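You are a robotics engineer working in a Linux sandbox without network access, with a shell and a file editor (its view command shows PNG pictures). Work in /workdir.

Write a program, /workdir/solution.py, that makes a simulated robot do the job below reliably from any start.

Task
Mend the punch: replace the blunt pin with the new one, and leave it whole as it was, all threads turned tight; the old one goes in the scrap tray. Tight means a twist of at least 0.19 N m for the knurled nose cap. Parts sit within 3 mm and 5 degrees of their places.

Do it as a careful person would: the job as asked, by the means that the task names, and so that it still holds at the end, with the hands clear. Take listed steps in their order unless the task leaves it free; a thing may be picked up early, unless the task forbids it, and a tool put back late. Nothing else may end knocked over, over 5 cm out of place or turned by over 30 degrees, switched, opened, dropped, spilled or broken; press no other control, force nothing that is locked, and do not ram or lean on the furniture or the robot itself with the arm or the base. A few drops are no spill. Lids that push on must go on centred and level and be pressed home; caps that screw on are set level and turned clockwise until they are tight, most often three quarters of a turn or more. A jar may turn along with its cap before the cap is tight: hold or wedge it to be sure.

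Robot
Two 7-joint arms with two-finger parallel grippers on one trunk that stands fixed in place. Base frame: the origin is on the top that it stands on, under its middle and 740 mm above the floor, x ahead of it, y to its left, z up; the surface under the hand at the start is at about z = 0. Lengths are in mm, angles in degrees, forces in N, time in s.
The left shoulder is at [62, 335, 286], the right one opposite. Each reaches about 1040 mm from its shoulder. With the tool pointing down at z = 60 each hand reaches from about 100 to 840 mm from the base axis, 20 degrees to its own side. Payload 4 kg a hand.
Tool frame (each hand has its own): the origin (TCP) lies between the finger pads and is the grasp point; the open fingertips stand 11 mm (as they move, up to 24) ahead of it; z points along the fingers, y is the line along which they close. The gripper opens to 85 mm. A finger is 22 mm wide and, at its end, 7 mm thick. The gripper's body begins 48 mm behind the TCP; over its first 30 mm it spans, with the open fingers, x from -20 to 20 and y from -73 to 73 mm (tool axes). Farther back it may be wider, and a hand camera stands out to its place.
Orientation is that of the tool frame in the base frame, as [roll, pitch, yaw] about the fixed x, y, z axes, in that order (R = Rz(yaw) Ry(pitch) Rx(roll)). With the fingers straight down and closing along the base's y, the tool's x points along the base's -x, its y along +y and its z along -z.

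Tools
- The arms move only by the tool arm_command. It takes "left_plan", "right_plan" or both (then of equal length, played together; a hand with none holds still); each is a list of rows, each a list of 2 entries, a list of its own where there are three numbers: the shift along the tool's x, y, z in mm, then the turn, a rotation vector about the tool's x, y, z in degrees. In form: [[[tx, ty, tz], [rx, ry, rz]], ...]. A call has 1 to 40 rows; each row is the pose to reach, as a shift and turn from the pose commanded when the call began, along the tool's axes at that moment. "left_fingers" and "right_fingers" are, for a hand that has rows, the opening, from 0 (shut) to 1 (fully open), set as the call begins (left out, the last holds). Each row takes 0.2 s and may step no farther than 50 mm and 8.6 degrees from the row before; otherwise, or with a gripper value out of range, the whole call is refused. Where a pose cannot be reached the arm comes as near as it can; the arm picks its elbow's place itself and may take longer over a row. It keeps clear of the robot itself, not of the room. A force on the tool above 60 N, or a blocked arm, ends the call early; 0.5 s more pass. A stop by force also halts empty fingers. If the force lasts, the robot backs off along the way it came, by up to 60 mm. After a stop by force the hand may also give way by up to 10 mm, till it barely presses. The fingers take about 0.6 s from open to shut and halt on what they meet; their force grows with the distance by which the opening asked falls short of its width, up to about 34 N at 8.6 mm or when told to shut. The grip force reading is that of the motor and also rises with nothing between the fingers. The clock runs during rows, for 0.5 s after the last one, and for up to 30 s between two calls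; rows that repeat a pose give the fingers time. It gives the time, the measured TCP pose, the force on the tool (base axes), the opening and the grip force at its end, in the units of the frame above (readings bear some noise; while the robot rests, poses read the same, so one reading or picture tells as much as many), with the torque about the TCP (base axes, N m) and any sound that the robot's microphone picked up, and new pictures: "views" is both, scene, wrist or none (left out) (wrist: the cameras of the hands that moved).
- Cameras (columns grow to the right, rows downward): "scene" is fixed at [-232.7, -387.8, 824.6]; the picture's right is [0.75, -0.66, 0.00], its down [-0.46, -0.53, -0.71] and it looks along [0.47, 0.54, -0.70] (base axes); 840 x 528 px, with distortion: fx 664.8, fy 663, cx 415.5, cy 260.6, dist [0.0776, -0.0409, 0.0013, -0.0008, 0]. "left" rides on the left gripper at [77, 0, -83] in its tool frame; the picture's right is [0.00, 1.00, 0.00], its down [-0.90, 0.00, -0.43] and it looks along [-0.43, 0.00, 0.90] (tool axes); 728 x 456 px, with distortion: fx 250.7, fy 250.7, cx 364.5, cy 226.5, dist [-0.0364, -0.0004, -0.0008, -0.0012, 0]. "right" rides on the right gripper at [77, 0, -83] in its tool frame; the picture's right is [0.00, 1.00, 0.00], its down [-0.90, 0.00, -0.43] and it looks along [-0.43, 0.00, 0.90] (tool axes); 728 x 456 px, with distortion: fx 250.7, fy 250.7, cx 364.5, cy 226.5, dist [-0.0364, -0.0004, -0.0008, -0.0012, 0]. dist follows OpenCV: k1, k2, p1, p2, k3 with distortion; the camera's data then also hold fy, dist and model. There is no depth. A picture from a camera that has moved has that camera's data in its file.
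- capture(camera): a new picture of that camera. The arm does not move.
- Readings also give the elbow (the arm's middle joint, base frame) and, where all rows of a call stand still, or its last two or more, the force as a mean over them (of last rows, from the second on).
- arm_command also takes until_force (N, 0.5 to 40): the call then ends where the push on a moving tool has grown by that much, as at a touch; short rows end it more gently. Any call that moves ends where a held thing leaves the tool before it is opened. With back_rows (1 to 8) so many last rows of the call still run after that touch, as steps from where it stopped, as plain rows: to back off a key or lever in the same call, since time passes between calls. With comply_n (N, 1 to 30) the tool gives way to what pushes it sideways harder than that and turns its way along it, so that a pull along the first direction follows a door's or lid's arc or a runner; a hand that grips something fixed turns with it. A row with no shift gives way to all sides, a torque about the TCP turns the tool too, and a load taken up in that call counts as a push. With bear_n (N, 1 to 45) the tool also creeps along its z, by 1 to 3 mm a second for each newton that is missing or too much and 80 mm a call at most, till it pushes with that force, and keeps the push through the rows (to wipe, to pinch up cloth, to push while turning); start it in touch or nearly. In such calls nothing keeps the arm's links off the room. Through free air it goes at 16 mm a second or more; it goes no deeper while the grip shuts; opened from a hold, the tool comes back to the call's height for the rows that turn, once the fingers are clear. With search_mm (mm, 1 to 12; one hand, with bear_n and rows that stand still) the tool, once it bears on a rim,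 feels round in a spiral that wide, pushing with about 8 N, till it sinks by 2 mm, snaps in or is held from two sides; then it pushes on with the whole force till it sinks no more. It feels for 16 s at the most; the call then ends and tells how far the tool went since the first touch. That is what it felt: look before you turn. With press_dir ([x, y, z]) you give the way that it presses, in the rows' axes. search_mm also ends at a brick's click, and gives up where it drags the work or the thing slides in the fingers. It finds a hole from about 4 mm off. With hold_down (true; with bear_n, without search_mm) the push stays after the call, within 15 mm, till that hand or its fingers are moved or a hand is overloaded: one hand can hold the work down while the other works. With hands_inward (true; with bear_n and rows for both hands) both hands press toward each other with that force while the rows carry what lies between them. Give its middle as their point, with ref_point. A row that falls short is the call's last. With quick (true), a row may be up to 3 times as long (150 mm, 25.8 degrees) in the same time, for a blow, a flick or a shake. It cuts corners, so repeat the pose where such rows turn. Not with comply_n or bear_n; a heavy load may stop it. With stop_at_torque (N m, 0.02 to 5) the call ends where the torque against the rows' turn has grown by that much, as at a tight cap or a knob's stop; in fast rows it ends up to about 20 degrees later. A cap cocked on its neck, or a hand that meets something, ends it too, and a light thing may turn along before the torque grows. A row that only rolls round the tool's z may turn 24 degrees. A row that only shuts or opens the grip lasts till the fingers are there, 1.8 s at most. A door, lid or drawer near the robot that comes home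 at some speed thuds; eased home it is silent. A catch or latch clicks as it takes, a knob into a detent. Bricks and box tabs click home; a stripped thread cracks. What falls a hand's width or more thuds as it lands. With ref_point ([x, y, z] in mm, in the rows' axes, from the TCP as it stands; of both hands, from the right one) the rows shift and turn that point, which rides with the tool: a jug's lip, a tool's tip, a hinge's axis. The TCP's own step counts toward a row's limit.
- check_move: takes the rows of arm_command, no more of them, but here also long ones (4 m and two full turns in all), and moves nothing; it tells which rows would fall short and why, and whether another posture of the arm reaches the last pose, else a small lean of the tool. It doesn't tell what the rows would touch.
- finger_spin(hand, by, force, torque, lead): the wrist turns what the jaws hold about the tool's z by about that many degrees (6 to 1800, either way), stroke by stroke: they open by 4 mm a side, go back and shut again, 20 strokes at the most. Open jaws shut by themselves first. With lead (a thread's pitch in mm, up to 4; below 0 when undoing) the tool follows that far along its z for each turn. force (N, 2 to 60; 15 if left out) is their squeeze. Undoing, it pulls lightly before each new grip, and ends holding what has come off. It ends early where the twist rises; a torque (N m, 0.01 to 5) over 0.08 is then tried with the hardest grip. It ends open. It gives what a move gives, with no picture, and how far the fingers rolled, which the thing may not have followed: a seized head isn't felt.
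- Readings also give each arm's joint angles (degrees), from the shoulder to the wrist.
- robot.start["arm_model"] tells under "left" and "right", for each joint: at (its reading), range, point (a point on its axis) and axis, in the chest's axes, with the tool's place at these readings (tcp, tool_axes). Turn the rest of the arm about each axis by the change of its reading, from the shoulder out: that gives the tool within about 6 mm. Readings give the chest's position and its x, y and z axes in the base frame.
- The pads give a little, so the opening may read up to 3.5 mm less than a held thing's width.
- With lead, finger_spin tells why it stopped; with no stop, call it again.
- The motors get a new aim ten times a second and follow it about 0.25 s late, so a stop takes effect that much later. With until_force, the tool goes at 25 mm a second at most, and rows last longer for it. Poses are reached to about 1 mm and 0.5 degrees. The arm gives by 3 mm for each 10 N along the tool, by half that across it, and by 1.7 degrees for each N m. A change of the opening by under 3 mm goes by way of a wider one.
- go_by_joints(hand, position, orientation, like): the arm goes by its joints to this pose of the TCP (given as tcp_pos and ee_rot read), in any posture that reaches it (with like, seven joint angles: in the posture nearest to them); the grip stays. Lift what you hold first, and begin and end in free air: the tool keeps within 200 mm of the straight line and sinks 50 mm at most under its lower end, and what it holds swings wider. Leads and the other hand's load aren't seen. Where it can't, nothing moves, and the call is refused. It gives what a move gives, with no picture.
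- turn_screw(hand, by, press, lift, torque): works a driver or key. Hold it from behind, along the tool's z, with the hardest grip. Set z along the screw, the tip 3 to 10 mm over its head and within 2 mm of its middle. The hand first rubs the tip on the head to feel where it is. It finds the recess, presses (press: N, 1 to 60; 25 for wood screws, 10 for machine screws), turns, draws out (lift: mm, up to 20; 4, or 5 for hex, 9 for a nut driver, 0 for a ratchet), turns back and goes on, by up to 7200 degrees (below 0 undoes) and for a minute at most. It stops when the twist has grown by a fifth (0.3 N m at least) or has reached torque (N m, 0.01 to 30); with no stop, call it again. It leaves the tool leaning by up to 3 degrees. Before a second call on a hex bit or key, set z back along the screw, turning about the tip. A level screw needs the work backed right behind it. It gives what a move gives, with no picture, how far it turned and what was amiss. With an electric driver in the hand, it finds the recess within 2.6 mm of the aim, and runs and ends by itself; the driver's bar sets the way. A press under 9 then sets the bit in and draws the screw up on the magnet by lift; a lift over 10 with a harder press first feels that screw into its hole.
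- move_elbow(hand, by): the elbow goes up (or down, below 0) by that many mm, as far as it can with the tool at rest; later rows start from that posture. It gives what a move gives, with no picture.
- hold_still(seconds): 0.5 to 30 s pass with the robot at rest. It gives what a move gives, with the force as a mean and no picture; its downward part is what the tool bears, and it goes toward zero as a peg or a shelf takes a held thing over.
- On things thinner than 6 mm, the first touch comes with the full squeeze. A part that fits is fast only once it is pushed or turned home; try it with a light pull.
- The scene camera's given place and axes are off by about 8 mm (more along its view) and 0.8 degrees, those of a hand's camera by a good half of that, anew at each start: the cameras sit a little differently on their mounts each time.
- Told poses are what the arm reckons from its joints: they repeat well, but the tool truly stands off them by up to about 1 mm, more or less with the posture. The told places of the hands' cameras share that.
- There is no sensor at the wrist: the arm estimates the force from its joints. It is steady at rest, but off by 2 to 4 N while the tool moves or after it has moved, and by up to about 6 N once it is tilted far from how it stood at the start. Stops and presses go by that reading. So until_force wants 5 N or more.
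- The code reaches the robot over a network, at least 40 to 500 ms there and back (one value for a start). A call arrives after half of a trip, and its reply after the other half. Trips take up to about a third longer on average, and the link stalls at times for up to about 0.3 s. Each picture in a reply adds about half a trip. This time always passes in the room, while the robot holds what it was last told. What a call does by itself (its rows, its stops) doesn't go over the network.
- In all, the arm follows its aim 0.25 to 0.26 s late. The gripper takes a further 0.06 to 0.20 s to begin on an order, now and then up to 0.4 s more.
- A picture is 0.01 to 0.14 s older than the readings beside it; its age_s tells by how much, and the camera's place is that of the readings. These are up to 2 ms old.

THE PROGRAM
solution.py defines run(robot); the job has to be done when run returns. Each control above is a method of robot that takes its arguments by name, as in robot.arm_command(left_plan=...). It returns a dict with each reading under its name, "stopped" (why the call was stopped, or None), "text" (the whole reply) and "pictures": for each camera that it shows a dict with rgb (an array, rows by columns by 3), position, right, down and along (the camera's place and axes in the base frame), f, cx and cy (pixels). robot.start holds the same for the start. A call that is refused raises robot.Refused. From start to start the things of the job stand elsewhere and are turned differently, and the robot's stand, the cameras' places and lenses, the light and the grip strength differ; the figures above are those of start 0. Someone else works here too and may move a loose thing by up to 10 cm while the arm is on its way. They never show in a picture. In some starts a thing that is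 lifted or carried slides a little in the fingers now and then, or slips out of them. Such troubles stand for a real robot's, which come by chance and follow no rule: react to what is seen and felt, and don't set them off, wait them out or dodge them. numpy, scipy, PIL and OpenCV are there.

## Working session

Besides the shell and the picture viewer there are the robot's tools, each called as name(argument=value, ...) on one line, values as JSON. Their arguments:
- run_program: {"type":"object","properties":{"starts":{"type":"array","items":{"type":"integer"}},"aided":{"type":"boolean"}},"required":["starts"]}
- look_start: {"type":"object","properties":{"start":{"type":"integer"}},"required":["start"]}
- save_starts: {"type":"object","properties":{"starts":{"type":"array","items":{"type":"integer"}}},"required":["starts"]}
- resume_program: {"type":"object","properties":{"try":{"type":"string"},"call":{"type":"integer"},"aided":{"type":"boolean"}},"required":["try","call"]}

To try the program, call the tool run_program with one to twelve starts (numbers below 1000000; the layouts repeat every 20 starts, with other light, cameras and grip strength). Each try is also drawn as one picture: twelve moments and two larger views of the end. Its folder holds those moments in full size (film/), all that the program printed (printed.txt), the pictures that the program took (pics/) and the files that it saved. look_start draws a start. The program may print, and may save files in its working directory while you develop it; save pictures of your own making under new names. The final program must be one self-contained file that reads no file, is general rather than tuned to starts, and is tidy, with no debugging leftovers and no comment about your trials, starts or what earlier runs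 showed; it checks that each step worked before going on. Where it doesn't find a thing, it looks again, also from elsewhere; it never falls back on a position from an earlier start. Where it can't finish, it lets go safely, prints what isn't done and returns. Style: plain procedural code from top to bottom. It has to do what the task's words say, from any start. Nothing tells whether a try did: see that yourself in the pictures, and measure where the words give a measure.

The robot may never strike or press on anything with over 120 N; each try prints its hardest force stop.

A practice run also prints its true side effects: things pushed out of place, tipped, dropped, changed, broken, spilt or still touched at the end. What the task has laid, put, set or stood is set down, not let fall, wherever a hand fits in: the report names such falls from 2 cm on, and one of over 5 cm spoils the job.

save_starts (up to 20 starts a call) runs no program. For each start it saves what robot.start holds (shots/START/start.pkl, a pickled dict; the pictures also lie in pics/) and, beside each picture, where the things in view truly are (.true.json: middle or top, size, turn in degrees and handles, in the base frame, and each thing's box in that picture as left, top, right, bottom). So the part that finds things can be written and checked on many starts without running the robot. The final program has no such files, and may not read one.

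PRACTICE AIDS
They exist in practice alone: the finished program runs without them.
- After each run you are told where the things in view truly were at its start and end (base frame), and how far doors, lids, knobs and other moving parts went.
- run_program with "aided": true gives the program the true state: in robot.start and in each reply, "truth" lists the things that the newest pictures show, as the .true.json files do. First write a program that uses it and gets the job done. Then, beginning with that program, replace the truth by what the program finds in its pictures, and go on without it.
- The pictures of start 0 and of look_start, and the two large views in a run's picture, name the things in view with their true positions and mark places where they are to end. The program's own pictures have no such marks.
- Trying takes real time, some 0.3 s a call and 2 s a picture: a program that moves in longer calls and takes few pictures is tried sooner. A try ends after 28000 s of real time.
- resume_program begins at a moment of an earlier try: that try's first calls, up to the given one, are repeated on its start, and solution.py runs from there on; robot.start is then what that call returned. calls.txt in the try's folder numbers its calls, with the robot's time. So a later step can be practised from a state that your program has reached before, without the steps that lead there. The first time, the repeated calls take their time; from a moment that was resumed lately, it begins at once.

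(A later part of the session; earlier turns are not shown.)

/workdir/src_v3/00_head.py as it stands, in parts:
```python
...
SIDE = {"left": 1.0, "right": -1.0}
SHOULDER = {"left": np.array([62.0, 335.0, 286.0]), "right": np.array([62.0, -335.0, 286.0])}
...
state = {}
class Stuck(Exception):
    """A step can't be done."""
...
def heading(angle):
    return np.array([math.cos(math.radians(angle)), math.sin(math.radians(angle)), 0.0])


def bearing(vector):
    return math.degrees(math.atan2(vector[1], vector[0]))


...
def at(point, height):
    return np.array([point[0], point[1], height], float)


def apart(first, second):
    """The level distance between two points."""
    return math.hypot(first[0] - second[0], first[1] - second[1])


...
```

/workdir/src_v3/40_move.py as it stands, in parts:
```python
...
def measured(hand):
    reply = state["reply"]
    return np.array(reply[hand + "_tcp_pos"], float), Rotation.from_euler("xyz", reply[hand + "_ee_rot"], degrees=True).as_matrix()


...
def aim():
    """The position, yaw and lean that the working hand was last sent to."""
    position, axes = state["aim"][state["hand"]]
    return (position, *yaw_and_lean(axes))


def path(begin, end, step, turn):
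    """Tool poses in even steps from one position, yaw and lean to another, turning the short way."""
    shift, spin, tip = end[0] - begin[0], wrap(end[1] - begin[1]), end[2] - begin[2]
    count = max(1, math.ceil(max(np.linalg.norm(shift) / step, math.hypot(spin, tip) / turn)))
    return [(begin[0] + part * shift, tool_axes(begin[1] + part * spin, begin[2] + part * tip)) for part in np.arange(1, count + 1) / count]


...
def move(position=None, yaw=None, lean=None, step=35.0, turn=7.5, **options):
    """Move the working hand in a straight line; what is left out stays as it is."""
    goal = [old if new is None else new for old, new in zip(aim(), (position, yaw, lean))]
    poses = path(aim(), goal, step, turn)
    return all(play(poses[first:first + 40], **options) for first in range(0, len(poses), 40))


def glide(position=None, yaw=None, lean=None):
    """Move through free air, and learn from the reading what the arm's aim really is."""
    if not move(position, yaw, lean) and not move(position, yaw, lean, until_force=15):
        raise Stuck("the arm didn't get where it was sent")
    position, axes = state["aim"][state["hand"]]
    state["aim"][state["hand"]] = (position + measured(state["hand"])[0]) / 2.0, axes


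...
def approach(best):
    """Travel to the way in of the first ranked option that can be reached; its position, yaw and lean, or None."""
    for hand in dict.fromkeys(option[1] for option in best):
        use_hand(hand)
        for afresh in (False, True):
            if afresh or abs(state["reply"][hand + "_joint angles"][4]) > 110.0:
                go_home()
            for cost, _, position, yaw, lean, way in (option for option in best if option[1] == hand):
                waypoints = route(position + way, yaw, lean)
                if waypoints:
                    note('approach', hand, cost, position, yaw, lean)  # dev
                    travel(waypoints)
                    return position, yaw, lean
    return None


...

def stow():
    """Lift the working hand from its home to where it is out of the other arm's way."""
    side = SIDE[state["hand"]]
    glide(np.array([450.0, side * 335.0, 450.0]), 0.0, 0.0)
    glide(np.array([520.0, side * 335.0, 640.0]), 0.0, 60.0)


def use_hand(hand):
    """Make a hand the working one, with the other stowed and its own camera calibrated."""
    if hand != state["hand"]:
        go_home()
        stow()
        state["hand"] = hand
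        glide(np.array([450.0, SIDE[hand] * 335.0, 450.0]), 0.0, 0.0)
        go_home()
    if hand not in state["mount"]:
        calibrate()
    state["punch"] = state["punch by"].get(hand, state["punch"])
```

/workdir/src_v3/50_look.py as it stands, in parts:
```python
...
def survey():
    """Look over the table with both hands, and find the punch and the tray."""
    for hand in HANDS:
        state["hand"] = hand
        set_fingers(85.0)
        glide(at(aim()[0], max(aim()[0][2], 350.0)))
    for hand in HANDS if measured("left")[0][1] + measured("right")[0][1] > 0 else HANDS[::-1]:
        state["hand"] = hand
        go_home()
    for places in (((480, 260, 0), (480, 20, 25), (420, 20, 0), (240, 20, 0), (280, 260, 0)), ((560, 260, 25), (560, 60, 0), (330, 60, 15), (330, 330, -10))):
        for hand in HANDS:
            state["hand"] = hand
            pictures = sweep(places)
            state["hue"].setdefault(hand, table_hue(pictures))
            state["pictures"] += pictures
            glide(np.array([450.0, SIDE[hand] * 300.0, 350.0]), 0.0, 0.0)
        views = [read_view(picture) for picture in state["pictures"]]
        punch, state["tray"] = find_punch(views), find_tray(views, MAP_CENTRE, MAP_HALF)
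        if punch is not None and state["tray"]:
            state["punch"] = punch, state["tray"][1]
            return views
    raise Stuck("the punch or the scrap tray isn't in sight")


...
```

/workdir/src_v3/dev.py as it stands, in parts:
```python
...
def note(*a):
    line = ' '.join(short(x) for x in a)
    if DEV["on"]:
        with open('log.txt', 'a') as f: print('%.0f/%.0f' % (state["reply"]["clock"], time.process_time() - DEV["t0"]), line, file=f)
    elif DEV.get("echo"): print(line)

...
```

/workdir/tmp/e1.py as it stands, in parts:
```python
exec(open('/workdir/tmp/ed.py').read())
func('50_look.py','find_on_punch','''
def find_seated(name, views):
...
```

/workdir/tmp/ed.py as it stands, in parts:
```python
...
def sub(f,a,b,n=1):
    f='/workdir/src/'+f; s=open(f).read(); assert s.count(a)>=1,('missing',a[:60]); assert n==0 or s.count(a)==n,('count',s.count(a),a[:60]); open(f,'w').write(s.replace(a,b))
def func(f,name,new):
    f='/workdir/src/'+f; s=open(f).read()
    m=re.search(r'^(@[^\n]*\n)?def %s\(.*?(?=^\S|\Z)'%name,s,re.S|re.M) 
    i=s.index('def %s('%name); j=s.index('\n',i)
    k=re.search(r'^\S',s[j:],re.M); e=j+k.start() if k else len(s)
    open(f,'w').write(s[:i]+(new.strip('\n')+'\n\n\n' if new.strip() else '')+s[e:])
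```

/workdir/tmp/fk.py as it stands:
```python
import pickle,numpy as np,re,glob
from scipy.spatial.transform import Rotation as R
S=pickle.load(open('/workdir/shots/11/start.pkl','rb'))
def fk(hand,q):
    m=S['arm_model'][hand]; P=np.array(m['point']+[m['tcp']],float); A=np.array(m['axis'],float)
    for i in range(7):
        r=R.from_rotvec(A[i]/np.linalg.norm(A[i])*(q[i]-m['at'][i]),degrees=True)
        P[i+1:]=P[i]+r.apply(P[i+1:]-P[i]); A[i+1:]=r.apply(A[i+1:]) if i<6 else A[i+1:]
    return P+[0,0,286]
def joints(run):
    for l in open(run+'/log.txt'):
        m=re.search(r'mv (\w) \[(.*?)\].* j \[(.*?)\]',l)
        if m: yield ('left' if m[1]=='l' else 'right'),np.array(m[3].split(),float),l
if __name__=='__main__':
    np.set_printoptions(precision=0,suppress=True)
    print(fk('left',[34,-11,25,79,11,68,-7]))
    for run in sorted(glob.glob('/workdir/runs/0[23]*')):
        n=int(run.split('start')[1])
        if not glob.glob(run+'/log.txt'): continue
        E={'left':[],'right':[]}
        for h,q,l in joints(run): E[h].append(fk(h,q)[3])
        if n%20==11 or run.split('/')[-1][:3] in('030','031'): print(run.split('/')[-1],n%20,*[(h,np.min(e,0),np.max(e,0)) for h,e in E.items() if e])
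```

```bash
cd /workdir && cat src/10_see.py src/20_parts.py
```

```text
# ---------------------------------------------------------------- pictures

def project(view, points):
    """Pixels of base-frame points; those behind or far beside the camera land outside the picture."""
    local = (points - view["position"].astype(points.dtype)) @ view["axes"].astype(points.dtype)
    depth = np.maximum(local[..., 2], 1e-3)
    x, y = local[..., 0] / depth, local[..., 1] / depth
    k1, k2, p1, p2 = map(float, view["dist"][:4])
    square = np.minimum(x * x + y * y, 4.5)
    radial = 1.0 + square * (k1 + k2 * square)
    x, y = np.clip(x, -3.0, 3.0), np.clip(y, -3.0, 3.0)
    column = x * radial + 2 * p1 * x * y + p2 * (square + 2 * x * x)
    row = y * radial + 2 * p2 * x * y + p1 * (square + 2 * y * y)
    pixels = np.stack([view["f"] * column + view["cx"], view["fy"] * row + view["cy"]], -1)
    return np.where(local[..., 2:] > 5.0, pixels, -1000.0)


def sample(image, pixels):
    """Values of an image at an array of pixels, zero outside it; a mask of bytes gives 0 to 1."""
    flat = pixels.reshape(-1, 2).astype(np.float32)
    padded = np.zeros((-(-len(flat) // 1024) * 1024, 2), np.float32)
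    padded[:len(flat)] = flat
    values = cv2.remap(image, padded.reshape(-1, 1024, 2), None, cv2.INTER_LINEAR)
    values = values.reshape((-1,) + image.shape[2:])[:len(flat)].reshape(pixels.shape[:-1] + image.shape[2:])
    return values / np.float32(255.0) if image.dtype == np.uint8 else values


def new_view(hand, picture, gap):
    """A hand camera's picture with its told pose and the tool's pose, opening and load at that moment."""
    view = {key: picture[key] for key in ("rgb", "f", "fy", "cx", "cy", "dist")}
    told = np.column_stack([picture["right"], picture["down"], picture["along"]])
    view.update(hand=hand, told=(np.array(picture["position"], float), told), tool=measured(hand), gap=gap, load=[held_points()] if state["held"] else [])
    return view


def mounted(view, error):
    """The view with its camera shifted and turned on its mount by six values."""
    position, axes = view["told"]
    return dict(view, position=position + axes @ error[:3], axes=axes @ Rotation.from_rotvec(error[3:6], degrees=True).as_matrix())


def tones(rgb, blur):
    """Red against green, green against blue, and brightness, all as logarithms."""
    logs = np.log(cv2.GaussianBlur(rgb.astype(np.float32), (0, 0), blur) + 12.0)
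    return np.dstack([logs[..., 0] - logs[..., 1], logs[..., 1] - logs[..., 2], logs.mean(2)])


def table_hue(views):
    """The commonest bright hue in front of the robot, as one camera sees it."""
    values = np.concatenate([sample(tones(view["rgb"], 1.5), project(mounted(view, np.zeros(6)), grid((330, 0), 250, 8, 0))).reshape(-1, 3) for view in views])
    hues = values[values[:, 2] > np.percentile(values[:, 2], 90) - 0.6, :2]
    hue = np.median(hues, 0)
    for _ in range(4):
        hue = hues[np.linalg.norm(hues - hue, axis=1) < 0.05].mean(0)
    return hue


def gripper_mask(view):
    """The pixels that the hand's own gripper and what it holds leave free."""
    half = view["gap"] / 2.0
    tip = fingertip(view["gap"])
    pad = [(x, y, z) for x in (-12.0, 12.0) for y, z in ((half - 0.5, tip + 1.5), (half + 9.0, tip + 1.5), (half - 0.5, tip - 40.0), (half + 17.0, tip - 30.0))]
    links = [(x, y, z) for x in (-20.0, 20.0) for y, z in ((half + 2.0, tip - 38.0), (half + 30.0, tip - 34.0), (8.0, -70.0), (75.0, -70.0))]
    body = [(x, y, -48.0) for x in (-40.0, 30.0) for y in (-38.0, 38.0)]
    free = np.full(view["rgb"].shape[:2], 255, np.uint8)
    origin, axes = view["tool"]
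    for points in [pad, links, body] + view["load"]:
        for side in (-1.0, 1.0):
            pixels = project(view, origin + (np.array(points) * [1.0, side, 1.0]) @ axes.T)
            cv2.fillConvexPoly(free, cv2.convexHull(np.round(pixels).astype(np.int32)), 0)
    return free


def oddness(tone):
    """How much each pixel differs from the ground around it, from 0 to 255."""
    scale = np.float32([150.0, 150.0, 50.0])
    ground = (cv2.medianBlur(np.clip(128.0 + tone * scale, 0, 255).astype(np.uint8), 51) - np.float32(128.0)) / scale
    return np.minimum(255.0 * np.linalg.norm((tone - ground) / np.float32([0.15, 0.15, 0.5]), axis=2), 255.0).astype(np.uint8)


def edge_field(tone):
    """Each pixel's edge direction as a doubled angle, scaled against the contrast around it."""
    weighted = tone * np.float32([2.0, 2.0, 1.0])
    across, along = (cv2.Sobel(weighted, cv2.CV_32F, *order, scale=0.125) for order in ((1, 0), (0, 1)))
    energy = (across ** 2 + along ** 2).sum(2)
    floor = 4.0 * np.percentile(energy, 25) + 0.012 ** 2
    scale = np.sqrt((energy + floor) * (cv2.GaussianBlur(energy, (0, 0), 2.5) + floor))
    return np.dstack([(across ** 2 - along ** 2).sum(2), 2.0 * (across * along).sum(2)]) / scale[..., None]


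def read_view(view):
    """The view with its corrected pose, colour masks and edges."""
    view = mounted(view, state["mount"].get(view["hand"], np.zeros(6)))
    free = gripper_mask(view)
    tone = tones(view["rgb"], 1.2)
    tone[..., :2] -= state["hue"][view["hand"]]
    like_table = (np.abs(tone[..., 0]) < 0.07) & (tone[..., 1] > -0.08) & (tone[..., 1] < 0.14) & (free > 0)
    tone[..., 2] -= np.percentile(tone[like_table, 2], 60) if like_table.any() else 5.0
    red, yellow, light = cv2.split(tone)
    masks = {"table": like_table & (light > -0.8),
             "blue": yellow < -0.4,
             "red": (red > 0.4) & (yellow < 0.25) & (light > -1.7),
             "black": (light < -1.05) & (yellow < 0.3),
             "yellow": (yellow > 0.25) & (red > -0.1) & (light > -1.7),
             "green": (red < -0.3) & (yellow > -0.15),
             "bronze": (yellow > 0.17) & (red > 0.0) & (light > -1.3)}
    masks["ground"], odd = masks["table"] | masks["yellow"], oddness(tone) & free
    view.update({name: mask * free for name, mask in masks.items()})
    view.update(steel=odd * ((yellow < 0.2) & (yellow > -0.5) & (np.abs(red) < 0.25) & (light > -1.2)), dark=odd * (masks["red"] | (light < -0.5) & (yellow < 0.3)))
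    view.update(free=free, edges=edge_field(tones(view["rgb"], 0.8)) * (free > 0)[..., None])
    return view


def share(views, name, points, spread=0):
    """For each point, the share of the views that see it in which it falls on a mask."""
    hits, seen = 0.0, 0.0
    for view in views:
        pixels = project(view, points)
        mask = cv2.dilate(view[name], np.ones((spread, spread))) if spread else view[name]
        hits, seen = hits + sample(mask & view["free"], pixels), seen + sample(view["free"], pixels)
    return hits / np.maximum(seen, min(2.0, len(views)))


# ---------------------------------------------------------------- the punch and the cameras' mounts

def find_punch(views):
    """Where a red tip stands over a black cap over a blue block, or None."""
    def layer(name, height, spread=0):
        return share(views, name, grid(MAP_CENTRE, MAP_HALF, MAP_PITCH, height), spread)
    blue = ndimage.uniform_filter(layer("blue", 30.0), 15)
    score = ndimage.gaussian_filter(blue * layer("black", 100.0) * layer("red", 129.0, 7), 1.0)
    best = np.unravel_index(score.argmax(), score.shape)
    return grid(MAP_CENTRE, MAP_HALF, MAP_PITCH, 0.0)[best] if score[best] > 0.15 else None


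def screw_places(centre, turn):
    return np.array([at(centre, 12.7) + i * 51.0 * heading(turn) + j * 36.0 * heading(turn + 90.0) for i in (-1, 1) for j in (-1, 1)])


def find_screws(views, centre, slack):
    """The plate's turn, and (view number, screw number, pixel) for each of its screws that shows."""
    plane = grid(centre, 95.0, 0.5, 12.7)
    ring = np.exp(-((np.hypot(*np.mgrid[-13:14, -13:14]) * 0.5 - 3.3) / 1.5) ** 2).astype(np.float32)
    matches = []
    for view in views:
        level = sample(cv2.cvtColor(view["rgb"], cv2.COLOR_RGB2GRAY).astype(np.float32), project(view, plane))
        matches.append(cv2.matchTemplate(np.pad(level, 13, mode="edge"), ring, cv2.TM_CCOEFF_NORMED))
    wide = [cv2.GaussianBlur(cv2.dilate(np.maximum(match, 0.0) ** 3, np.ones((slack, slack))), (0, 0), 2.0) for match in matches]

    def cells(turn):
        return np.round((screw_places(centre, turn) - plane[0, 0])[:, :2] / 0.5).astype(int)

    def votes(image, turn):
        return sum(image[i - 44:i + 45, j - 44:j + 45] for i, j in cells(turn))

    turn = max(np.arange(0.0, 180.0, 1.5), key=lambda angle: sum(votes(image, angle).max() for image in wide))
    sightings = []
    for number, (view, match, image) in enumerate(zip(views, matches, wide)):
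        shift = np.array(ndimage.maximum_position(votes(image, turn))) - 44
        for screw, corner in enumerate(cells(turn) + shift - slack):
            i, j = corner + ndimage.maximum_position(match[corner[0]:corner[0] + 2 * slack + 1, corner[1]:corner[1] + 2 * slack + 1])
            if match[i, j] > 0.62:
                middle = np.array(ndimage.center_of_mass(np.maximum(match[i - 3:i + 4, j - 3:j + 4] - match[i, j] + 0.2, 0.0))) - 3.0
                sightings.append((number, screw, project(view, plane[i, j] + 0.5 * at(middle, 0.0))))
    return turn, sightings


def fit_mount(views, centre):
    """The camera's error on its mount and the punch's axis and turn, from the plate's screws, or None."""
    error = np.zeros(6)
    for slack in (13, 7):
        turn, sightings = find_screws([mounted(view, error) for view in views], centre, slack)
        if len(sightings) < 12:
            return None

        def misfit(values):
            moved, places = [mounted(view, values) for view in views], screw_places(values[6:8], values[8])
            misses = [project(moved[number], places[screw]) - pixel for number, screw, pixel in sightings]
            return np.concatenate(misses + [values[:3] * 0.02, values[3:6] * 0.2])

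        fit = optimize.least_squares(misfit, np.r_[error, centre[:2], turn], loss="cauchy", f_scale=0.6, x_scale="jac")
        error, centre, turn = fit.x[:6], at(fit.x[6:8], 0.0), fit.x[8]
    return (error, centre, turn) if np.percentile(np.abs(fit.fun), 80) < 0.8 else None


# ---------------------------------------------------------------- the tray and the room

def find_tray(views, near, half):
    """The middle of the yellow tray and the direction of its long side, or None."""
    plane = grid(near, half + 102.0, 3.0, 0.0)
    yellow, other = 0.0, 0.0
    for view in views:
        foot, rim = project(view, plane), project(view, plane + 27.0 * UP)
        rest = view["free"] & ~view["black"] & ~view["yellow"]
        yellow += np.minimum(sample(view["yellow"], foot), sample(view["yellow"], rim))
        other += np.maximum(sample(rest, foot), sample(rest, rim))
    evidence, known = (yellow - other) / np.maximum(yellow + other, 1.0), np.minimum(yellow + other, 1.0)
    offsets = grid((0.0, 0.0), 102.0, 3.0, 0.0)
    best = (0.0, None, None)
    for turn in np.arange(0.0, 180.0, 3.0):
        outside = np.maximum(np.abs(offsets @ heading(turn)) - 65.0, np.abs(offsets @ heading(turn + 90.0)) - 50.0)
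        template = np.where(outside < 14.0, np.clip(-outside / 2.0, -1.0, 1.0), 0.0).astype(np.float32)
        weight = np.maximum(cv2.matchTemplate(known, np.abs(template), cv2.TM_CCORR), 0.3 * np.abs(template).sum())
        score = cv2.matchTemplate(evidence, template, cv2.TM_CCORR) / weight
        best = max(best, (score.max(), at(plane[34:, 34:][ndimage.maximum_position(score)], 0.0), turn), key=lambda entry: entry[0])
    note('tray', best)  # dev
    return best[1:] if best[0] > 0.5 else None


def height_map(views):
    """For each cell of the table, the lowest height at which some view looks through to bare table."""
    masks = [cv2.erode(cv2.morphologyEx(view["table"], cv2.MORPH_CLOSE, np.ones((3, 3))), np.ones((3, 3))) for view in views]
    heights = np.full(grid(MAP_CENTRE, MAP_HALF, MAP_PITCH, 0.0).shape[:2], 300.0)
    for height in MAP_LEVELS[:-1]:
        closed = heights == 300.0
        points = grid(MAP_CENTRE, MAP_HALF, MAP_PITCH, height)[closed]
        pixels = [project(view, points) for view in views]
        through = sum(sample(mask, place) for mask, place in zip(masks, pixels))
        seen = sum(sample(view["free"], place) for view, place in zip(views, pixels))
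        heights[closed] = np.where(through > np.clip(0.4 * seen, 0.9, 2.5), height, 300.0)
    return ndimage.grey_closing(heights, 5)


# ---------------------------------------------------------------- loose parts, as solids of revolution

@functools.lru_cache
def template(name):
    """A part's edges from its middle along its axis, to the side and toward the eye: points, directions, and weights by the eye's angle.

    A pin's sides count against it where they run on past its ends, as those of a rim or a board do.
    """
    part = PARTS[name]
    stations, radii = np.array(part["profile"], float).T
    rows = []
    for station, sign in itertools.product(np.arange(2.0, stations[-1] - 1.0, 4.0), (-1.0, 1.0)):
        radius = np.interp(station, stations, radii)
        rows.append((station, sign * radius, 0.0, 0.2, sign * (np.interp(station + 0.2, stations, radii) - radius), 0.0, 1.0))
    for (station, radius), angle in itertools.product(part["rims"], np.arange(16) * math.pi / 8):
        rows.append((station, radius * math.cos(angle), radius * math.sin(angle), 0.0, -math.sin(angle), math.cos(angle), 1.0))
    if "pin" in name:
        rows += [(station, side, 0.0, 1.0, 0.0, 0.0, -1.0) for station in (-14.0, -10.0, -6.0, 86.0, 90.0, 94.0) for side in (-6.0, 6.0)]
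    points, tangents, weights = np.split(np.array(rows), [3, 6], axis=1)
    angles = np.radians(np.arange(0.0, 181.0, 5.0))[:, None, None]
    probes = points[:, None] + np.array([1.5, 3.0, 6.0, 10.0, 15.0, 22.0, 32.0, 45.0])[:, None] * np.stack([np.cos(angles), 0.0 * angles, np.sin(angles)], -1)
    inside = np.hypot(probes[..., 1], probes[..., 2]) < np.interp(probes[..., 0], stations, radii, 0.0, 0.0) - 0.5
    return np.float32(points - [stations[-1] / 2.0, 0.0, 0.0]), np.float32(unit(tangents)), np.float32(weights[:, 0] * ~inside.any(2))


def outline(name, view, middles, axes):
    """For each of some poses of a part, the pixels of its edges, their directions there and their weights."""
    points, tangents, weights = template(name)
    toward = unit(view["position"] - middles)
    side = unit(np.cross(toward + 1e-4, axes))
    frames = np.float32(np.stack([axes, side, np.cross(axes, side)], 1))
    places = np.float32(middles)[:, None] + points @ frames
    pixels = project(view, places)
    angles = np.degrees(np.arccos(np.clip((toward * axes).sum(1), -1.0, 1.0)))
    return pixels, project(view, places + tangents @ frames) - pixels, weights[np.round(angles / 5.0).astype(int)]


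def match(name, views, middles, axes):
    """How well a part's edges, its colour and the ground round it agree with the views, for each of some poses."""
    middles, axes = np.broadcast_arrays(np.atleast_2d(middles), np.atleast_2d(axes))
    total, seen = 0.0, 0.0
    for view in views:
        pixels, runs, weights = outline(name, view, middles, axes)
        weights = weights / np.maximum(weights, 0.0).sum(1, keepdims=True)
        edges, free, (x, y) = sample(view["edges"], pixels), sample(view["free"], pixels), np.moveaxis(runs, -1, 0)
        agreement = (edges[..., 0] * (y * y - x * x) - edges[..., 1] * 2.0 * x * y) / (x * x + y * y + 1e-6)
        colour, outward = view[PARTS[name]["colour"]], pixels - project(view, middles)[:, None]
        if "pin" in name:
            outward = np.stack([y, -x], -1) * np.sign(outward[..., :1] * y[..., None] - outward[..., 1:] * x[..., None])
            contrast = sample(colour, pixels - 4.0 * outward) + sample(view["ground"], pixels + 7.0 * outward) - free
        else:
            contrast = sample(colour, pixels - 0.15 * outward) - sample(colour, pixels + 0.6 * outward) - 0.4 * free
        total += (weights * np.where(weights < 0.0, np.maximum(agreement, 0.0), agreement + 0.5 * contrast)).sum(1)
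        seen += (np.maximum(weights, 0.0) * free).sum(1)
    return total / np.maximum(seen, 0.6 * len(views))


def settled(name, middles, axes):
    """The nearest poses in which a part stands or lies on the ground."""
    part = PARTS[name]
    standing, droop = np.abs(axes[..., 2:]) > 0.7, math.radians(part["droop"])
    axes = np.where(standing, np.sign(axes[..., 2:]) * UP, unit(axes * [1.0, 1.0, 0.0]) * math.cos(droop) - UP * math.sin(droop))
    heights = floor_height(middles)[..., None] + np.where(standing, part["length"] / 2.0, part["lying"])
    return np.concatenate([middles[..., :2], heights], -1), axes


def evolve(name, views, middles, axes, spreads):
    """The best score and pose that are bred from some poses by smaller and smaller chance changes; a pose at rest and the right way up is preferred."""
    length, chance = PARTS[name]["length"], np.random.default_rng(0)
    for spread in spreads:
        afloat = middles[:, 2] - settled(name, middles, axes)[0][:, 2]
        scores = match(name, views, middles, axes) - 0.05 * (afloat != 0.0) + 0.1 * np.minimum(afloat, 0.0) - 0.1 * (axes[:, 2] < -0.7)
        parents = np.resize(np.argsort(-scores)[:12], 241)
        noise = chance.normal(0.0, spread, (7, 241, 1)) * (np.arange(241) > 0)[:, None]
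        middles = middles[parents] + np.hstack(noise[:3]) + noise[3] * axes[parents] * length / 25.0
        axes = unit(axes[parents] + np.hstack(noise[4:]) * 2.0 / length)
        axes[1::7] *= -1.0
        middles[1::2], axes[1::2] = settled(name, middles[1::2], axes[1::2])
    return scores.max(), middles[0], axes[0]


def best_near(name, views, point):
    """A rough fit round a point: the best standing poses and the best lying ones, as two starts for a closer search."""
    length, chance = PARTS[name]["length"], np.random.default_rng(0)
    standing = grid(point, 10.0, 1.25, 0.0).reshape(-1, 3)
    angles, along, across = chance.uniform([0.0, -length / 2.5, -7.0], [2.0 * math.pi, length / 2.5, 7.0], (int(25 * length), 3)).T
    level = np.column_stack([np.cos(angles), np.sin(angles), 0.0 * angles])
    lying = point + along[:, None] * level + across[:, None] * np.cross(level, UP)
    return [evolve(name, views, *settled(name, middles, axes), (2.0, 1.0, 0.0)) for middles, axes in ((standing, UP + 0.0 * standing), (lying, level))]


def likely_points(name, views, near, half):
    """Free places where a patch of a part's colour shows."""
    plane = grid(near, half, 3.0, 0.0)
    evidence = np.maximum(*[share(views, PARTS[name]["colour"], plane + UP * height) for height in (10.0, 25.0)])
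    evidence = ndimage.gaussian_filter(evidence, 2.0) - 0.8 * ndimage.gaussian_filter(evidence, 12.0)
    cells = np.argwhere((evidence == ndimage.maximum_filter(evidence, 9)) & (evidence > 0.1))
    points = plane[tuple(cells.T)][np.argsort(-evidence[tuple(cells.T)])]
    free = (room_clearance(points + 90.0 * UP) > 4.0) & (solid_clearance(points + 50.0 * UP, name) > 0.0) & (points[:, 0] > -50.0)
    return points[free][:50]


def has_room(name, middle, axis):
    """Whether a pose keeps a part out of all other things."""
    points = along_part(name, middle, axis, 7)[1:-1]
    return min(solid_clearance(points, name).min(), room_clearance(points).min()) > 2.0


def sightings(name, views, near, half):
    """The poses within a square in which a part may show, as (score, middle, axis) and the best first."""
    rough = []
    for point in likely_points(name, views, near, half):
        facing = facing_views(views, at(point, floor_height(point) + 15.0))
        rough += [(fit, facing) for fit in best_near(name, facing, point) if has_room(name, *fit[1:])] if len(facing) > 1 else []
    rough.sort(key=lambda entry: -entry[0][0])
    fits = [evolve(name, facing, fit[1][None], fit[2][None], (4.0, 3.0, 2.0, 2.0, 1.0, 1.0, 0.5, 0.5, 0.25, 0.0)) for fit, facing in rough[:6]]
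    return sorted((fit for fit in fits if has_room(name, *fit[1:])), key=lambda fit: -fit[0])


def facing_views(views, point):
    """The three nearest views that have a point in their picture with nothing known before it."""
    views = [view for view in views if sample(view["free"], project(view, point)) > 0.5 and in_sight(point, view["position"])]
    return sorted(views, key=lambda view: apart(view["position"], point))[:3]


def confirm_part(name, view, half):
    """Make a loose part's pose exact from a close view; False if it isn't about where it was."""
    middle, axis = state["poses"][name]
    for reach, pitch, swing in ((half, half / 8.0, 4.0), (1.5, 0.3, 1.0)):
        spins = Rotation.from_euler("z", swing * np.arange(-3, 4)[:, None] * (abs(axis[2]) < 0.9), degrees=True)
        middles = grid(middle, reach, pitch, middle[2]).reshape(-1, 3)
        score, middle, axis = max(((scores.max(), middles[scores.argmax()], turned) for turned in np.unique(spins.apply(axis), axis=0)
                                   for scores in [match(name, [view], middles, turned)]), key=lambda fit: fit[0])
    note('confirm', name, score, middle, axis, 'shift', middle - state["poses"][name][0], truth_of(name))  # dev
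    if score > 0.45:
        state["poses"][name] = middle, axis
    return score > 0.45
```

```bash
cd /workdir && cat src/dev.py; ls; ls runs 2>/dev/null | tail -30
```

```text
# ---------------------------------------------------------------- dev only
import pickle, time
TRUE = {"cap": "knurled nose cap", "bush": "bronze guide bush", "spring": "green die spring", "old pin": "blunt pin", "new pin": "new pin", "tray": "scrap tray"}
DEV = {"truth": {}, "meta": [], "on": True, "t0": time.process_time()}

def short(x):
    if isinstance(x, np.ndarray): return '[' + ' '.join(short(v) for v in x) + ']'
    if isinstance(x, (float, np.floating)): return ('%.2f' if abs(x) < 3 else '%.1f') % x
    if isinstance(x, (list, tuple)): return '(' + ' '.join(short(v) for v in x) + ')'
    return str(x)

def note(*a):
    line = ' '.join(short(x) for x in a)
    if DEV["on"]:
        with open('log.txt', 'a') as f: print('%.0f/%.0f' % (state["reply"]["clock"], time.process_time() - DEV["t0"]), line, file=f)
    elif DEV.get("echo"): print(line)

def truth_of(name):
    t = DEV["truth"].get(TRUE[name])
    return 'TRUE %s tilt %s yaw %s' % (t["centre"], t.get("tilt"), t.get("yaw")) if t else ''

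def note_move(hand, poses, options):
    r = state["reply"]; p, a = measured(hand)
    extra = [l for l in r['text'].split('\n') if not l.startswith(('left_', 'right_', 'chest', 'clock', 'left joints', 'right joints'))]
    note('  mv', hand[0], poses[-1][0], np.round(yaw_and_lean(a)).astype(int), 'e', p - poses[-1][0], 'F', np.array(r[hand + '_contact_force']), 'Tz', r[hand + '_wrist_torque'][2], 'g', r[hand + '_finger_gap'],
         'j', np.round(r[hand + '_joint angles']).astype(int), {k: v for k, v in options.items() if k != 'press_dir'} or '', extra or '')

def note_picture(hand, reply):
    DEV["truth"] = {t["name"]: t for t in reply.get("truth", []) if "centre" in t}
    v = new_view(hand, reply["pictures"][hand], finger_gap()); v.pop("rgb")
    v.update(truth=DEV["truth"], clock=state["reply"]["clock"], st={k: pickle.loads(pickle.dumps(state.get(k))) for k in ("held", "poses", "hue", "mount", "punch", "tray")})
    DEV["meta"].append(v)
    pickle.dump(DEV["meta"], open('meta.pkl', 'wb'))
    note('  pic', len(DEV["meta"]) - 1, *( [state["held"][0], 'believed', held_pose()[0], truth_of(state["held"][0])] if state["held"] else []))

import random, json, os
DEV.update(json.load(open('/workdir/tmp/dev.json')) if os.path.exists('/workdir/tmp/dev.json') else {})
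DEV.update(rng=random.Random(), carry=None, drops={}, seen={})

def dev_steps(steps):
    if DEV.get("skip tighten"): steps = steps[:-1]
    return steps

def dev_drop(poses, options):
    """Let the held part fall at a random distance along its carry."""
    if not state["held"]:
        DEV["carry"] = None
        return
    name = state["held"][0]
    if DEV["carry"] is None:
        chance = DEV.get("drop", 0) if DEV["drops"].get(name, 0) < DEV.get("drops each", 2) else 0
        DEV["carry"] = DEV["rng"].uniform(25, 330) if DEV["rng"].random() < chance else 1e9
    if 'bear_n' in options: return
    hand = state["hand"]; at_ = state["aim"][hand][0]
    for i, (p, _) in enumerate(poses):
        DEV["carry"] -= np.linalg.norm(p - at_); at_ = p
        if DEV["carry"] < 0:
            DEV["drops"][name] = DEV["drops"].get(name, 0) + 1
            if i > 1:
                state["reply"] = state["robot"].arm_command(**{hand + "_plan": as_rows(poses[:i - 1])}, **options)
                state["aim"][hand] = measured(hand) if state["reply"]["stopped"] else poses[i - 2]
                if state["reply"]["stopped"]: DEV["carry"] = 1e9; return
            rest = poses[max(i - 1, 0):][:4]
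            state["reply"] = state["robot"].arm_command(**{hand + "_plan": as_rows(rest), hand + "_fingers": (state["width"] + 5) / 85})
            state["aim"][hand] = measured(hand)
            note('INJECTED drop', name, held_pose()[0])
            raise Dropped()

def dev_offset(name):
    r = DEV.get("offset", 0)
    o = r * heading(aim()[1]) * DEV["rng"].choice((-1, 1)) * DEV["rng"].uniform(0.6, 1.0)
    if r: note('OFFSET', name, o)
    return o


def dev_search(name, views, spot):
    """Record a search."""
    idx = [v["idx"] for v in views]
    t = next((DEV["meta"][i]["truth"][TRUE[name]] for i in idx[::-1] if TRUE[name] in DEV["meta"][i]["truth"]), None)
    note('SEARCH', name, spot, idx, t and (t["centre"], t["tilt"], t["yaw"]))
    DEV.setdefault("searches", []).append(dict(name=name, spot=spot, idx=idx, truth=t, poses=dict(state["poses"]), punch=state["punch"], tray=state["tray"], held=state["held"], mid=True))
    pickle.dump(DEV["searches"], open('searches.pkl', 'wb'))
    np.savez_compressed('room.npz', room=state["room"], bare=state["bare"]) if len(DEV["searches"]) <= 2 else None
    return False




def dev_perch(position):
    """Let the part fall just over the stack, a little off its axis."""
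    name = state["held"][0]
    if DEV["rng"].random() < DEV.get("perch", 0) and not DEV["seen"].get(name):
        DEV["seen"][name] = 1
        o = heading(DEV["rng"].uniform(0, 360)) * DEV["rng"].uniform(2, {"new pin": 5, "cap": 12}.get(name, 7))
        glide(at(position + o, aim()[0][2] - slack() - 10))
        state["reply"] = state["robot"].arm_command(**{state["hand"] + "_plan": as_rows([state["aim"][state["hand"]]] * 3), state["hand"] + "_fingers": (state["width"] + 14) / 85})
        note('INJECTED perch', name, o)
        raise Dropped()


build.py
consts.py
core.py
geo.py
lib0.py
lib1.py
parts.py
pics
runs
see.py
shots
solution.py
src
src_v1
src_v2
src_v3
start0
tmp
029_start104
029_start105
029_start106
029_start107
029_start108
029_start109
030_start210
030_start211
030_start212
030_start213
030_start214
030_start215
030_start216
030_start217
030_start218
030_start219
030_start231
030_start239
031_start220
031_start221
031_start222
031_start223
031_start224
031_start225
031_start226
031_start230
031_start237
031_start251
031_start259
031_start279
```

```bash
cd /workdir && cut -c1-330 runs/031_start251/log.txt | head -60; cat runs/031_start251/printed.txt; ls runs/031_start251
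```

```text
0/0 ===== find the punch, the tray and the new pin
1/0   mv l [440.1 132.6 306.9] [-180 0] e [0.00 0.00 0.00] F [0.10 0.20 0.00] Tz 0.02 g 85.2 j [6 20 -30 86 10 78 143] {'left_fingers': 1.0} 
2/0   mv l [440.1 132.6 350.0] [180 0] e [-0.40 0.20 0.50] F [0.70 0.10 -1.60] Tz 0.01 g 85.2 j [6 18 -30 79 9 85 144]  
4/0   mv r [459.0 -291.7 313.3] [180 0] e [0.00 0.00 -0.10] F [0.30 -0.70 0.20] Tz -0.05 g 85.2 j [-44 36 -85 89 36 88 138] {'right_fingers': 1.0} 
5/0   mv r [459.0 -291.7 350.0] [-180 0] e [0.20 0.30 -0.10] F [-0.70 -0.40 0.40] Tz -0.07 g 85.2 j [-43 34 -86 83 34 93 140]  
24/0   mv l [480.0 260.0 350.0] [0 0] e [0.10 0.30 0.60] F [-0.10 1.80 -1.20] Tz 0.12 g 85.2 j [11 16 2 80 0 84 -9]  
24/0   pic 0
27/0   mv l [480.0 20.0 350.0] [0 25] e [-0.30 0.90 -0.60] F [-1.00 0.00 -1.00] Tz 0.09 g 85.2 j [43 16 -6 85 23 63 -55]  
27/0   pic 1
30/0   mv l [420.0 20.0 350.0] [0 0] e [-0.40 0.20 -0.10] F [1.20 -0.30 -0.40] Tz 0.13 g 85.2 j [35 23 -9 70 4 87 -43]  
30/0   pic 2
32/0   mv l [240.0 20.0 350.0] [0 0] e [-0.10 1.80 -0.70] F [0.70 0.40 0.00] Tz 0.08 g 85.2 j [47 7 -15 92 2 82 -62]  
32/0   pic 3
36/0   mv l [280.0 260.0 350.0] [0 0] e [0.90 -1.40 0.30] F [0.90 0.60 -1.70] Tz 0.15 g 85.2 j [27 -11 7 108 2 83 -20]  
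36/0   pic 4
39/0   mv l [450.0 300.0 350.0] [0 0] e [-0.50 -0.30 1.00] F [0.50 0.60 0.40] Tz -0.08 g 85.2 j [18 10 17 87 -3 83 -1]  
40/0   mv r [480.0 -260.0 350.0] [0 0] e [1.20 -0.10 0.80] F [0.00 0.60 0.30] Tz -0.08 g 85.2 j [9 16 0 80 0 85 -10]  
40/0   pic 5
43/0   mv r [480.0 -20.0 350.0] [0 25] e [0.90 -0.80 -1.50] F [0.30 -0.20 -0.30] Tz 0.08 g 85.2 j [41 16 -7 85 23 64 -56]  
43/0   pic 6
46/0   mv r [420.0 -20.0 350.0] [0 0] e [0.30 0.80 -1.00] F [-0.80 -0.50 -0.30] Tz -0.08 g 85.2 j [34 24 -10 70 4 88 -44]  
46/0   pic 7
49/0   mv r [240.0 -20.0 350.0] [0 0] e [-0.40 0.30 0.00] F [-0.10 -0.90 0.50] Tz 0.04 g 85.2 j [46 7 -16 91 2 82 -62]  
49/0   pic 8
53/0   mv r [280.0 -260.0 350.0] [0 0] e [0.10 0.40 1.70] F [0.10 0.40 -0.60] Tz -0.21 g 85.2 j [25 -11 6 108 1 83 -20]  
53/0   pic 9
56/0   mv r [450.0 -300.0 350.0] [0 0] e [-1.10 0.10 0.30] F [0.00 -1.20 -0.60] Tz -0.06 g 85.2 j [17 11 15 87 -2 83 -1]  
56/3 tray (0.43 [714.0 -71.0 0.00] 0.00)
60/3   mv l [560.0 260.0 350.0] [0 25] e [0.20 0.30 1.20] F [1.00 1.30 -0.20] Tz 0.04 g 85.2 j [23 9 14 94 2 53 -10]  
60/3   pic 10
63/3   mv l [560.0 60.0 350.0] [0 0] e [0.10 -0.20 -0.60] F [-0.80 0.10 1.40] Tz 0.00 g 85.2 j [33 38 11 45 -6 98 -25]  
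63/3   pic 11
66/3   mv l [330.0 60.0 350.0] [0 15] e [0.50 -0.70 -1.10] F [0.10 -0.20 -0.40] Tz 0.07 g 85.2 j [58 3 4 98 13 71 -58]  
66/3   pic 12
70/3   mv l [330.0 330.0 350.0] [0 -10] e [0.10 0.50 0.90] F [-0.60 0.00 0.50] Tz 0.02 g 85.2 j [30 1 31 98 0 91 1]  
70/3   pic 13
72/3   mv l [450.0 300.0 350.0] [0 0] e [-0.30 -0.10 0.20] F [0.30 0.00 0.30] Tz -0.08 g 85.2 j [32 12 35 87 -6 83 3]  
75/3   mv r [560.0 -260.0 350.0] [0 25] e [0.30 -0.90 -0.40] F [-1.20 0.30 0.50] Tz -0.16 g 85.2 j [21 10 13 94 2 53 -10]  
75/3   pic 14
77/3   mv r [560.0 -60.0 350.0] [0 0] e [0.10 -0.60 -0.50] F [-0.10 -0.30 -1.60] Tz -0.18 g 85.2 j [33 38 11 45 -6 98 -25]  
77/3   pic 15
80/3   mv r [330.0 -60.0 350.0] [0 15] e [0.10 0.20 -0.20] F [-0.10 -0.10 -0.40] Tz -0.04 g 85.2 j [58 3 4 98 13 71 -58]  
80/3   pic 16
83/3   mv r [330.0 -330.0 350.0] [0 -10] e [-0.50 -0.30 1.00] F [0.50 0.00 -2.00] Tz -0.05 g 85.2 j [29 1 30 98 0 91 1]  
83/3   pic 17
86/3   mv r [450.0 -300.0 350.0] [0 0] e [0.90 -0.30 -0.50] F [0.50 -0.50 -0.30] Tz -0.16 g 85.2 j [32 12 34 87 -6 84 3]  
86/6 tray (0.58 [714.0 -71.0 0.00] 0.00)
91/6   mv l [450.0 335.0 450.0] [0 0] e [-0.20 -0.50 0.00] F [0.40 1.00 -0.60] Tz -0.02 g 85.2 j [26 12 36 69 -7 102 8]  
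93/6   mv l [520.0 335.0 640.0] [0 43] e [-16.8 -0.30 -52.6] F [0.10 1.30 -0.10] Tz -0.12 g 85.2 j [34 -11 25 79 11 68 -7]  (the left upper arm leant on something, up to 29 N stops so far: 1 stopped in row 8 (left hand): the arm was blocked (upper arm on something outside); the commanded pose is now the measured one)
95/6   mv l [520.0 335.0 640.0] [0 45] e [-10.6 -1.70 -50.3] F [-0.40 0.70 1.20] Tz -0.07 g 85.2 j [33 -11 24 80 12 66 -8] {'until_force': 15} (the left upper arm leant on something, up to 68 N hardest press of base, trunk or arm so far: 68 N stops so far: 2 stopped in row 1 (left hand): the arm was blocked (upper arm on somethi
95/6 STUCK the arm didn't get where it was sent
96/6   mv l [509.4 333.3 589.7] [0 45] e [0.40 1.00 0.10] F [-0.20 1.00 0.90] Tz 0.02 g 60.4 j [33 -11 24 79 12 66 -8] {'left_fingers': 0.7058823529411765} (the left upper arm leant on something, up to 30 N hardest press of base, trunk or arm so far: 68 N stops so far: 2)
98/6   mv l [509.4 333.3 589.7] [1 45] e [0.90 0.20 0.10] F [-0.40 1.40 0.60] Tz 0.02 g 60.4 j [34 -11 25 79 10 66 -8]  (the left upper arm leant on something, up to 7 N hardest press of base, trunk or arm so far: 68 N stops so far: 2)
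Stopped: the arm didn't get where it was sent. Not done: find the punch, the tray and the new pin; take the cap off; take the bush off; take the spring off; scrap the old pin; fit the new pin; fit the spring; fit the bush; fit the cap; tighten the cap.
calls.txt
film
film.png
log.txt
meta.pkl
pics
printed.txt
solution.py
```

View /workdir/runs/031_start251/film.png

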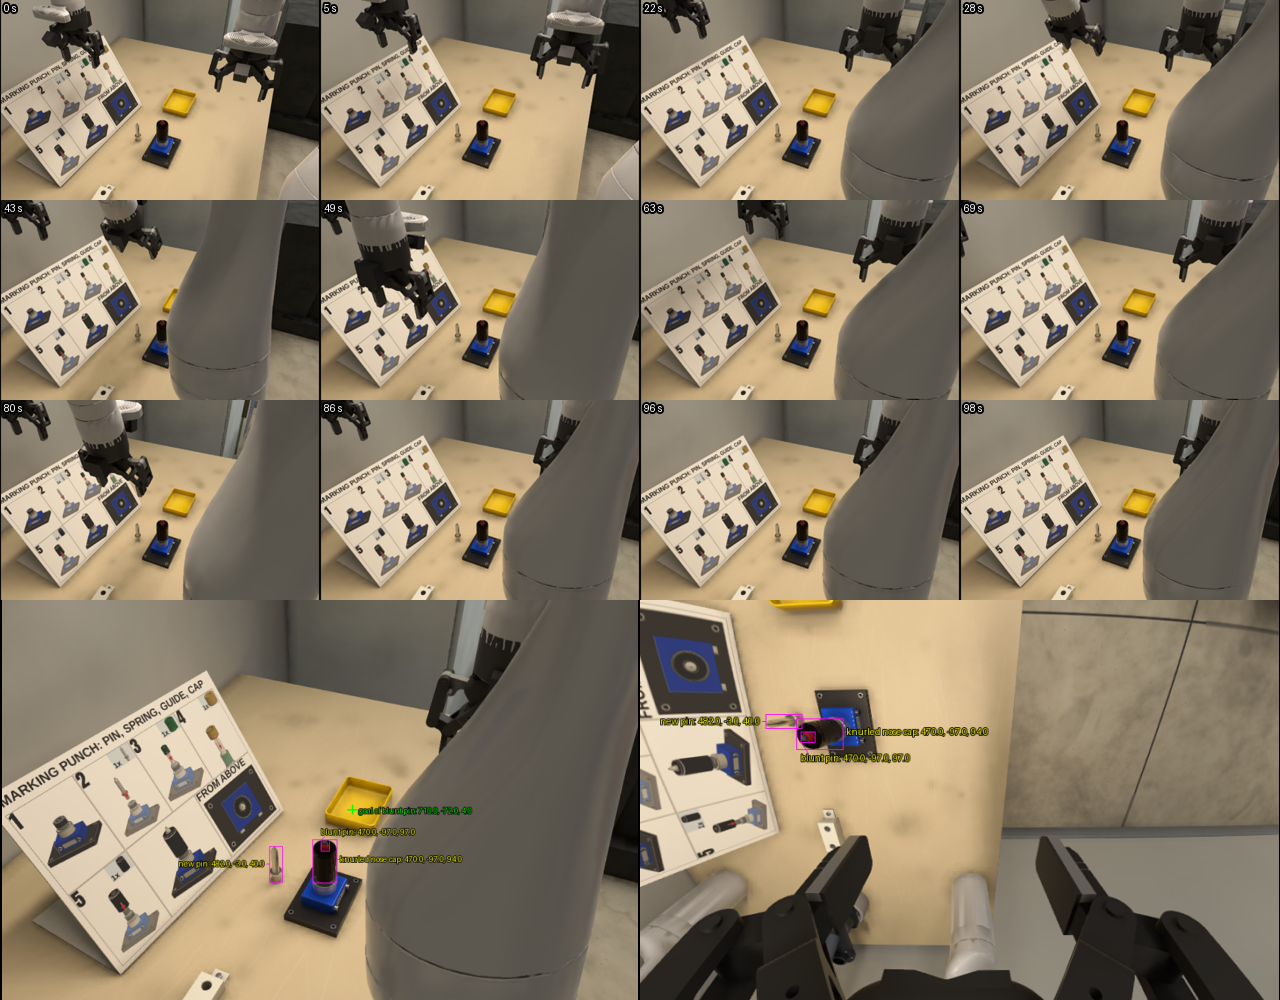

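```bash
cd /workdir && cat > tmp/e40.py <<'EOF'
import sys; sys.path.insert(0,'/workdir/tmp')
from ed import *
func('40_move.py','go_home','''
def take_posture(place, lean, joints):
    """Go by the joints to a place (x, y to the hand's own side, z), in the posture nearest to some joint angles."""
    hand = state["hand"]
    state["reply"] = state["robot"].go_by_joints(hand=hand, position=[place[0], SIDE[hand] * place[1], place[2]], orientation=[180.0, -lean, 0.0], like=joints)
    state["aim"][hand] = measured(hand)
    note('  posture', hand, state["aim"][hand][0], np.round(state["reply"][hand + "_joint angles"]).astype(int), state["reply"][hand + "_elbow"], state["reply"]["stopped"])  # dev


def go_home():
    """Raise the working hand, at an easy distance from its shoulder, and take it to its own side in the arm's usual posture."""
    hand, (position, yaw, lean) = state["hand"], aim()
    if position[2] < 345.0:
        move(at(position, max(position[2], 220.0)))
        reach = np.clip(apart(position, SHOULDER[hand]), 200.0, 470.0)
        move(at(SHOULDER[hand], 350.0) + reach * heading(bearing(position - SHOULDER[hand])), yaw, 0.0)
    take_posture((480.0, 260.0, 350.0), 0.0, [10.0, 20.0, 0.0, 85.0, 0.0, 75.0, -10.0])
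''')
func('40_move.py','stow','''
def stow():
    """Lift the working hand from its home to where it is out of the other arm's way, with the elbow tucked in."""
    take_posture((520.0, 300.0, 640.0), 60.0, [4.0, -14.0, 0.0, 86.0, 0.0, 49.0, -4.0])
''')
sub('40_move.py','''        glide(np.array([450.0, SIDE[hand] * 335.0, 450.0]), 0.0, 0.0)
        go_home()
''','''        go_home()
''')
sub('40_move.py','''    if not move(position, yaw, lean) and not move(position, yaw, lean, until_force=15):
        raise Stuck("the arm didn't get where it was sent")
''','''    if not move(position, yaw, lean) and ("blocked" in str(state["reply"]["stopped"]) or not move(position, yaw, lean, until_force=15)):
        raise Stuck("the arm didn't get where it was sent")
''')
sub('50_look.py','(240, 20, 0), (280, 260, 0)), ((560, 260, 25), (560, 60, 0), (330, 60, 15), (330, 330, -10))','(240, 20, 0), (370, 260, -10)), ((560, 260, 25), (560, 60, 0), (330, 60, 15), (330, 290, -15))')
EOF
python tmp/e40.py && python build.py && grep -h "blocked" runs/0[123]*/log.txt | grep -o "stopped in row.*" | sed 's/row [0-9]*/row N/' | sort | uniq -c; cat runs/031_start251/calls.txt | tail -8 | cut -c1-300
```

```text
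1612 lines
      2 stopped in row N (left hand): the arm was blocked (upper arm on something outside); the commanded pose is now the measured one)
44 83.4 s arm_command
45 83.7 s capture
46 85.8 s arm_command
47 91.2 s arm_command
48 93.4 s arm_command
49 94.9 s arm_command
50 96.5 s arm_command
51 97.5 s arm_command
```

```bash
cd /workdir && grep -h "stopped in row\|stopped" runs/0[23]*/log.txt | grep -o "stopped.*" | sed 's/[0-9.]\+/N/g' | cut -c1-160 | sort | uniq -c | sort -rn | head -20; python - <<'EOF'
import sys; sys.path.insert(0,'/workdir/tmp')
from fk import *
import numpy as np,glob
np.set_printoptions(precision=0,suppress=True)
out={}
for run in sorted(glob.glob('/workdir/runs/0[23]*')):
    n=int(run.split('start')[1])%20
    if not glob.glob(run+'/log.txt'): continue
    for h,q,l in joints(run):
        if abs(q[1])<1e9:
            out.setdefault((n,h),[]).append(q)
for n in range(20):
    s=''
    for h in('left','right'):
        Q=np.unique(np.array(out.get((n,h),[])),axis=0)
        if not len(Q): continue
        # the elbow from j1,j2 only
        y=-np.sin(np.radians(Q[:,0]))*np.sin(np.radians(Q[:,1]))*421+335
        s+=' %s max outboard elbow %.0f'%(h,y.max())
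    print(n,s)
EOF
```

```text
    371 stopped in row N (left hand): the force on the tool changed by as much as was asked; the commanded pose now lies on the row's line, as far along as the tool got
    180 stopped in row N (right hand): the force on the tool changed by as much as was asked; the commanded pose now lies on the row's line, as far along as the tool go
     41 stopped in row N (left hand): the torque grew by the amount asked; the commanded pose is now the measured one)
     20 stopped in row N (right hand): the torque grew by the amount asked; the commanded pose is now the measured one)
     14 stopped in row N (left hand): the held thing left the tool; the commanded pose is now the measured one)
      4 stopped in row N (right hand): the held thing left the tool; the commanded pose is now the measured one)
      4 stopped in row N (right hand): it sank and bears again, or is held from two sides; the commanded pose is now the measured one)
      4 stopped in row N (left hand): it sank and bears again, or is held from two sides; the commanded pose is now the measured one)
      2 stopped in row N (left hand): the arm was blocked (upper arm on something outside); the commanded pose is now the measured one)
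0  left max outboard elbow 499 right max outboard elbow 373
1  left max outboard elbow 416 right max outboard elbow 525
2  left max outboard elbow 609 right max outboard elbow 501
3  left max outboard elbow 471 right max outboard elbow 539
4  left max outboard elbow 410 right max outboard elbow 373
5  left max outboard elbow 550 right max outboard elbow 411
6  left max outboard elbow 545 right max outboard elbow 409
7  left max outboard elbow 588 right max outboard elbow 374
8  left max outboard elbow 373 right max outboard elbow 370
9  left max outboard elbow 375 right max outboard elbow 485
10  left max outboard elbow 371 right max outboard elbow 387
11  left max outboard elbow 380 right max outboard elbow 507
12  left max outboard elbow 391 right max outboard elbow 472
13  left max outboard elbow 515 right max outboard elbow 512
14  left max outboard elbow 459 right max outboard elbow 440
15  left max outboard elbow 371 right max outboard elbow 510
16  left max outboard elbow 562 right max outboard elbow 375
17  left max outboard elbow 375 right max outboard elbow 613
18  left max outboard elbow 375 right max outboard elbow 409
19  left max outboard elbow 479 right max outboard elbow 587
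```

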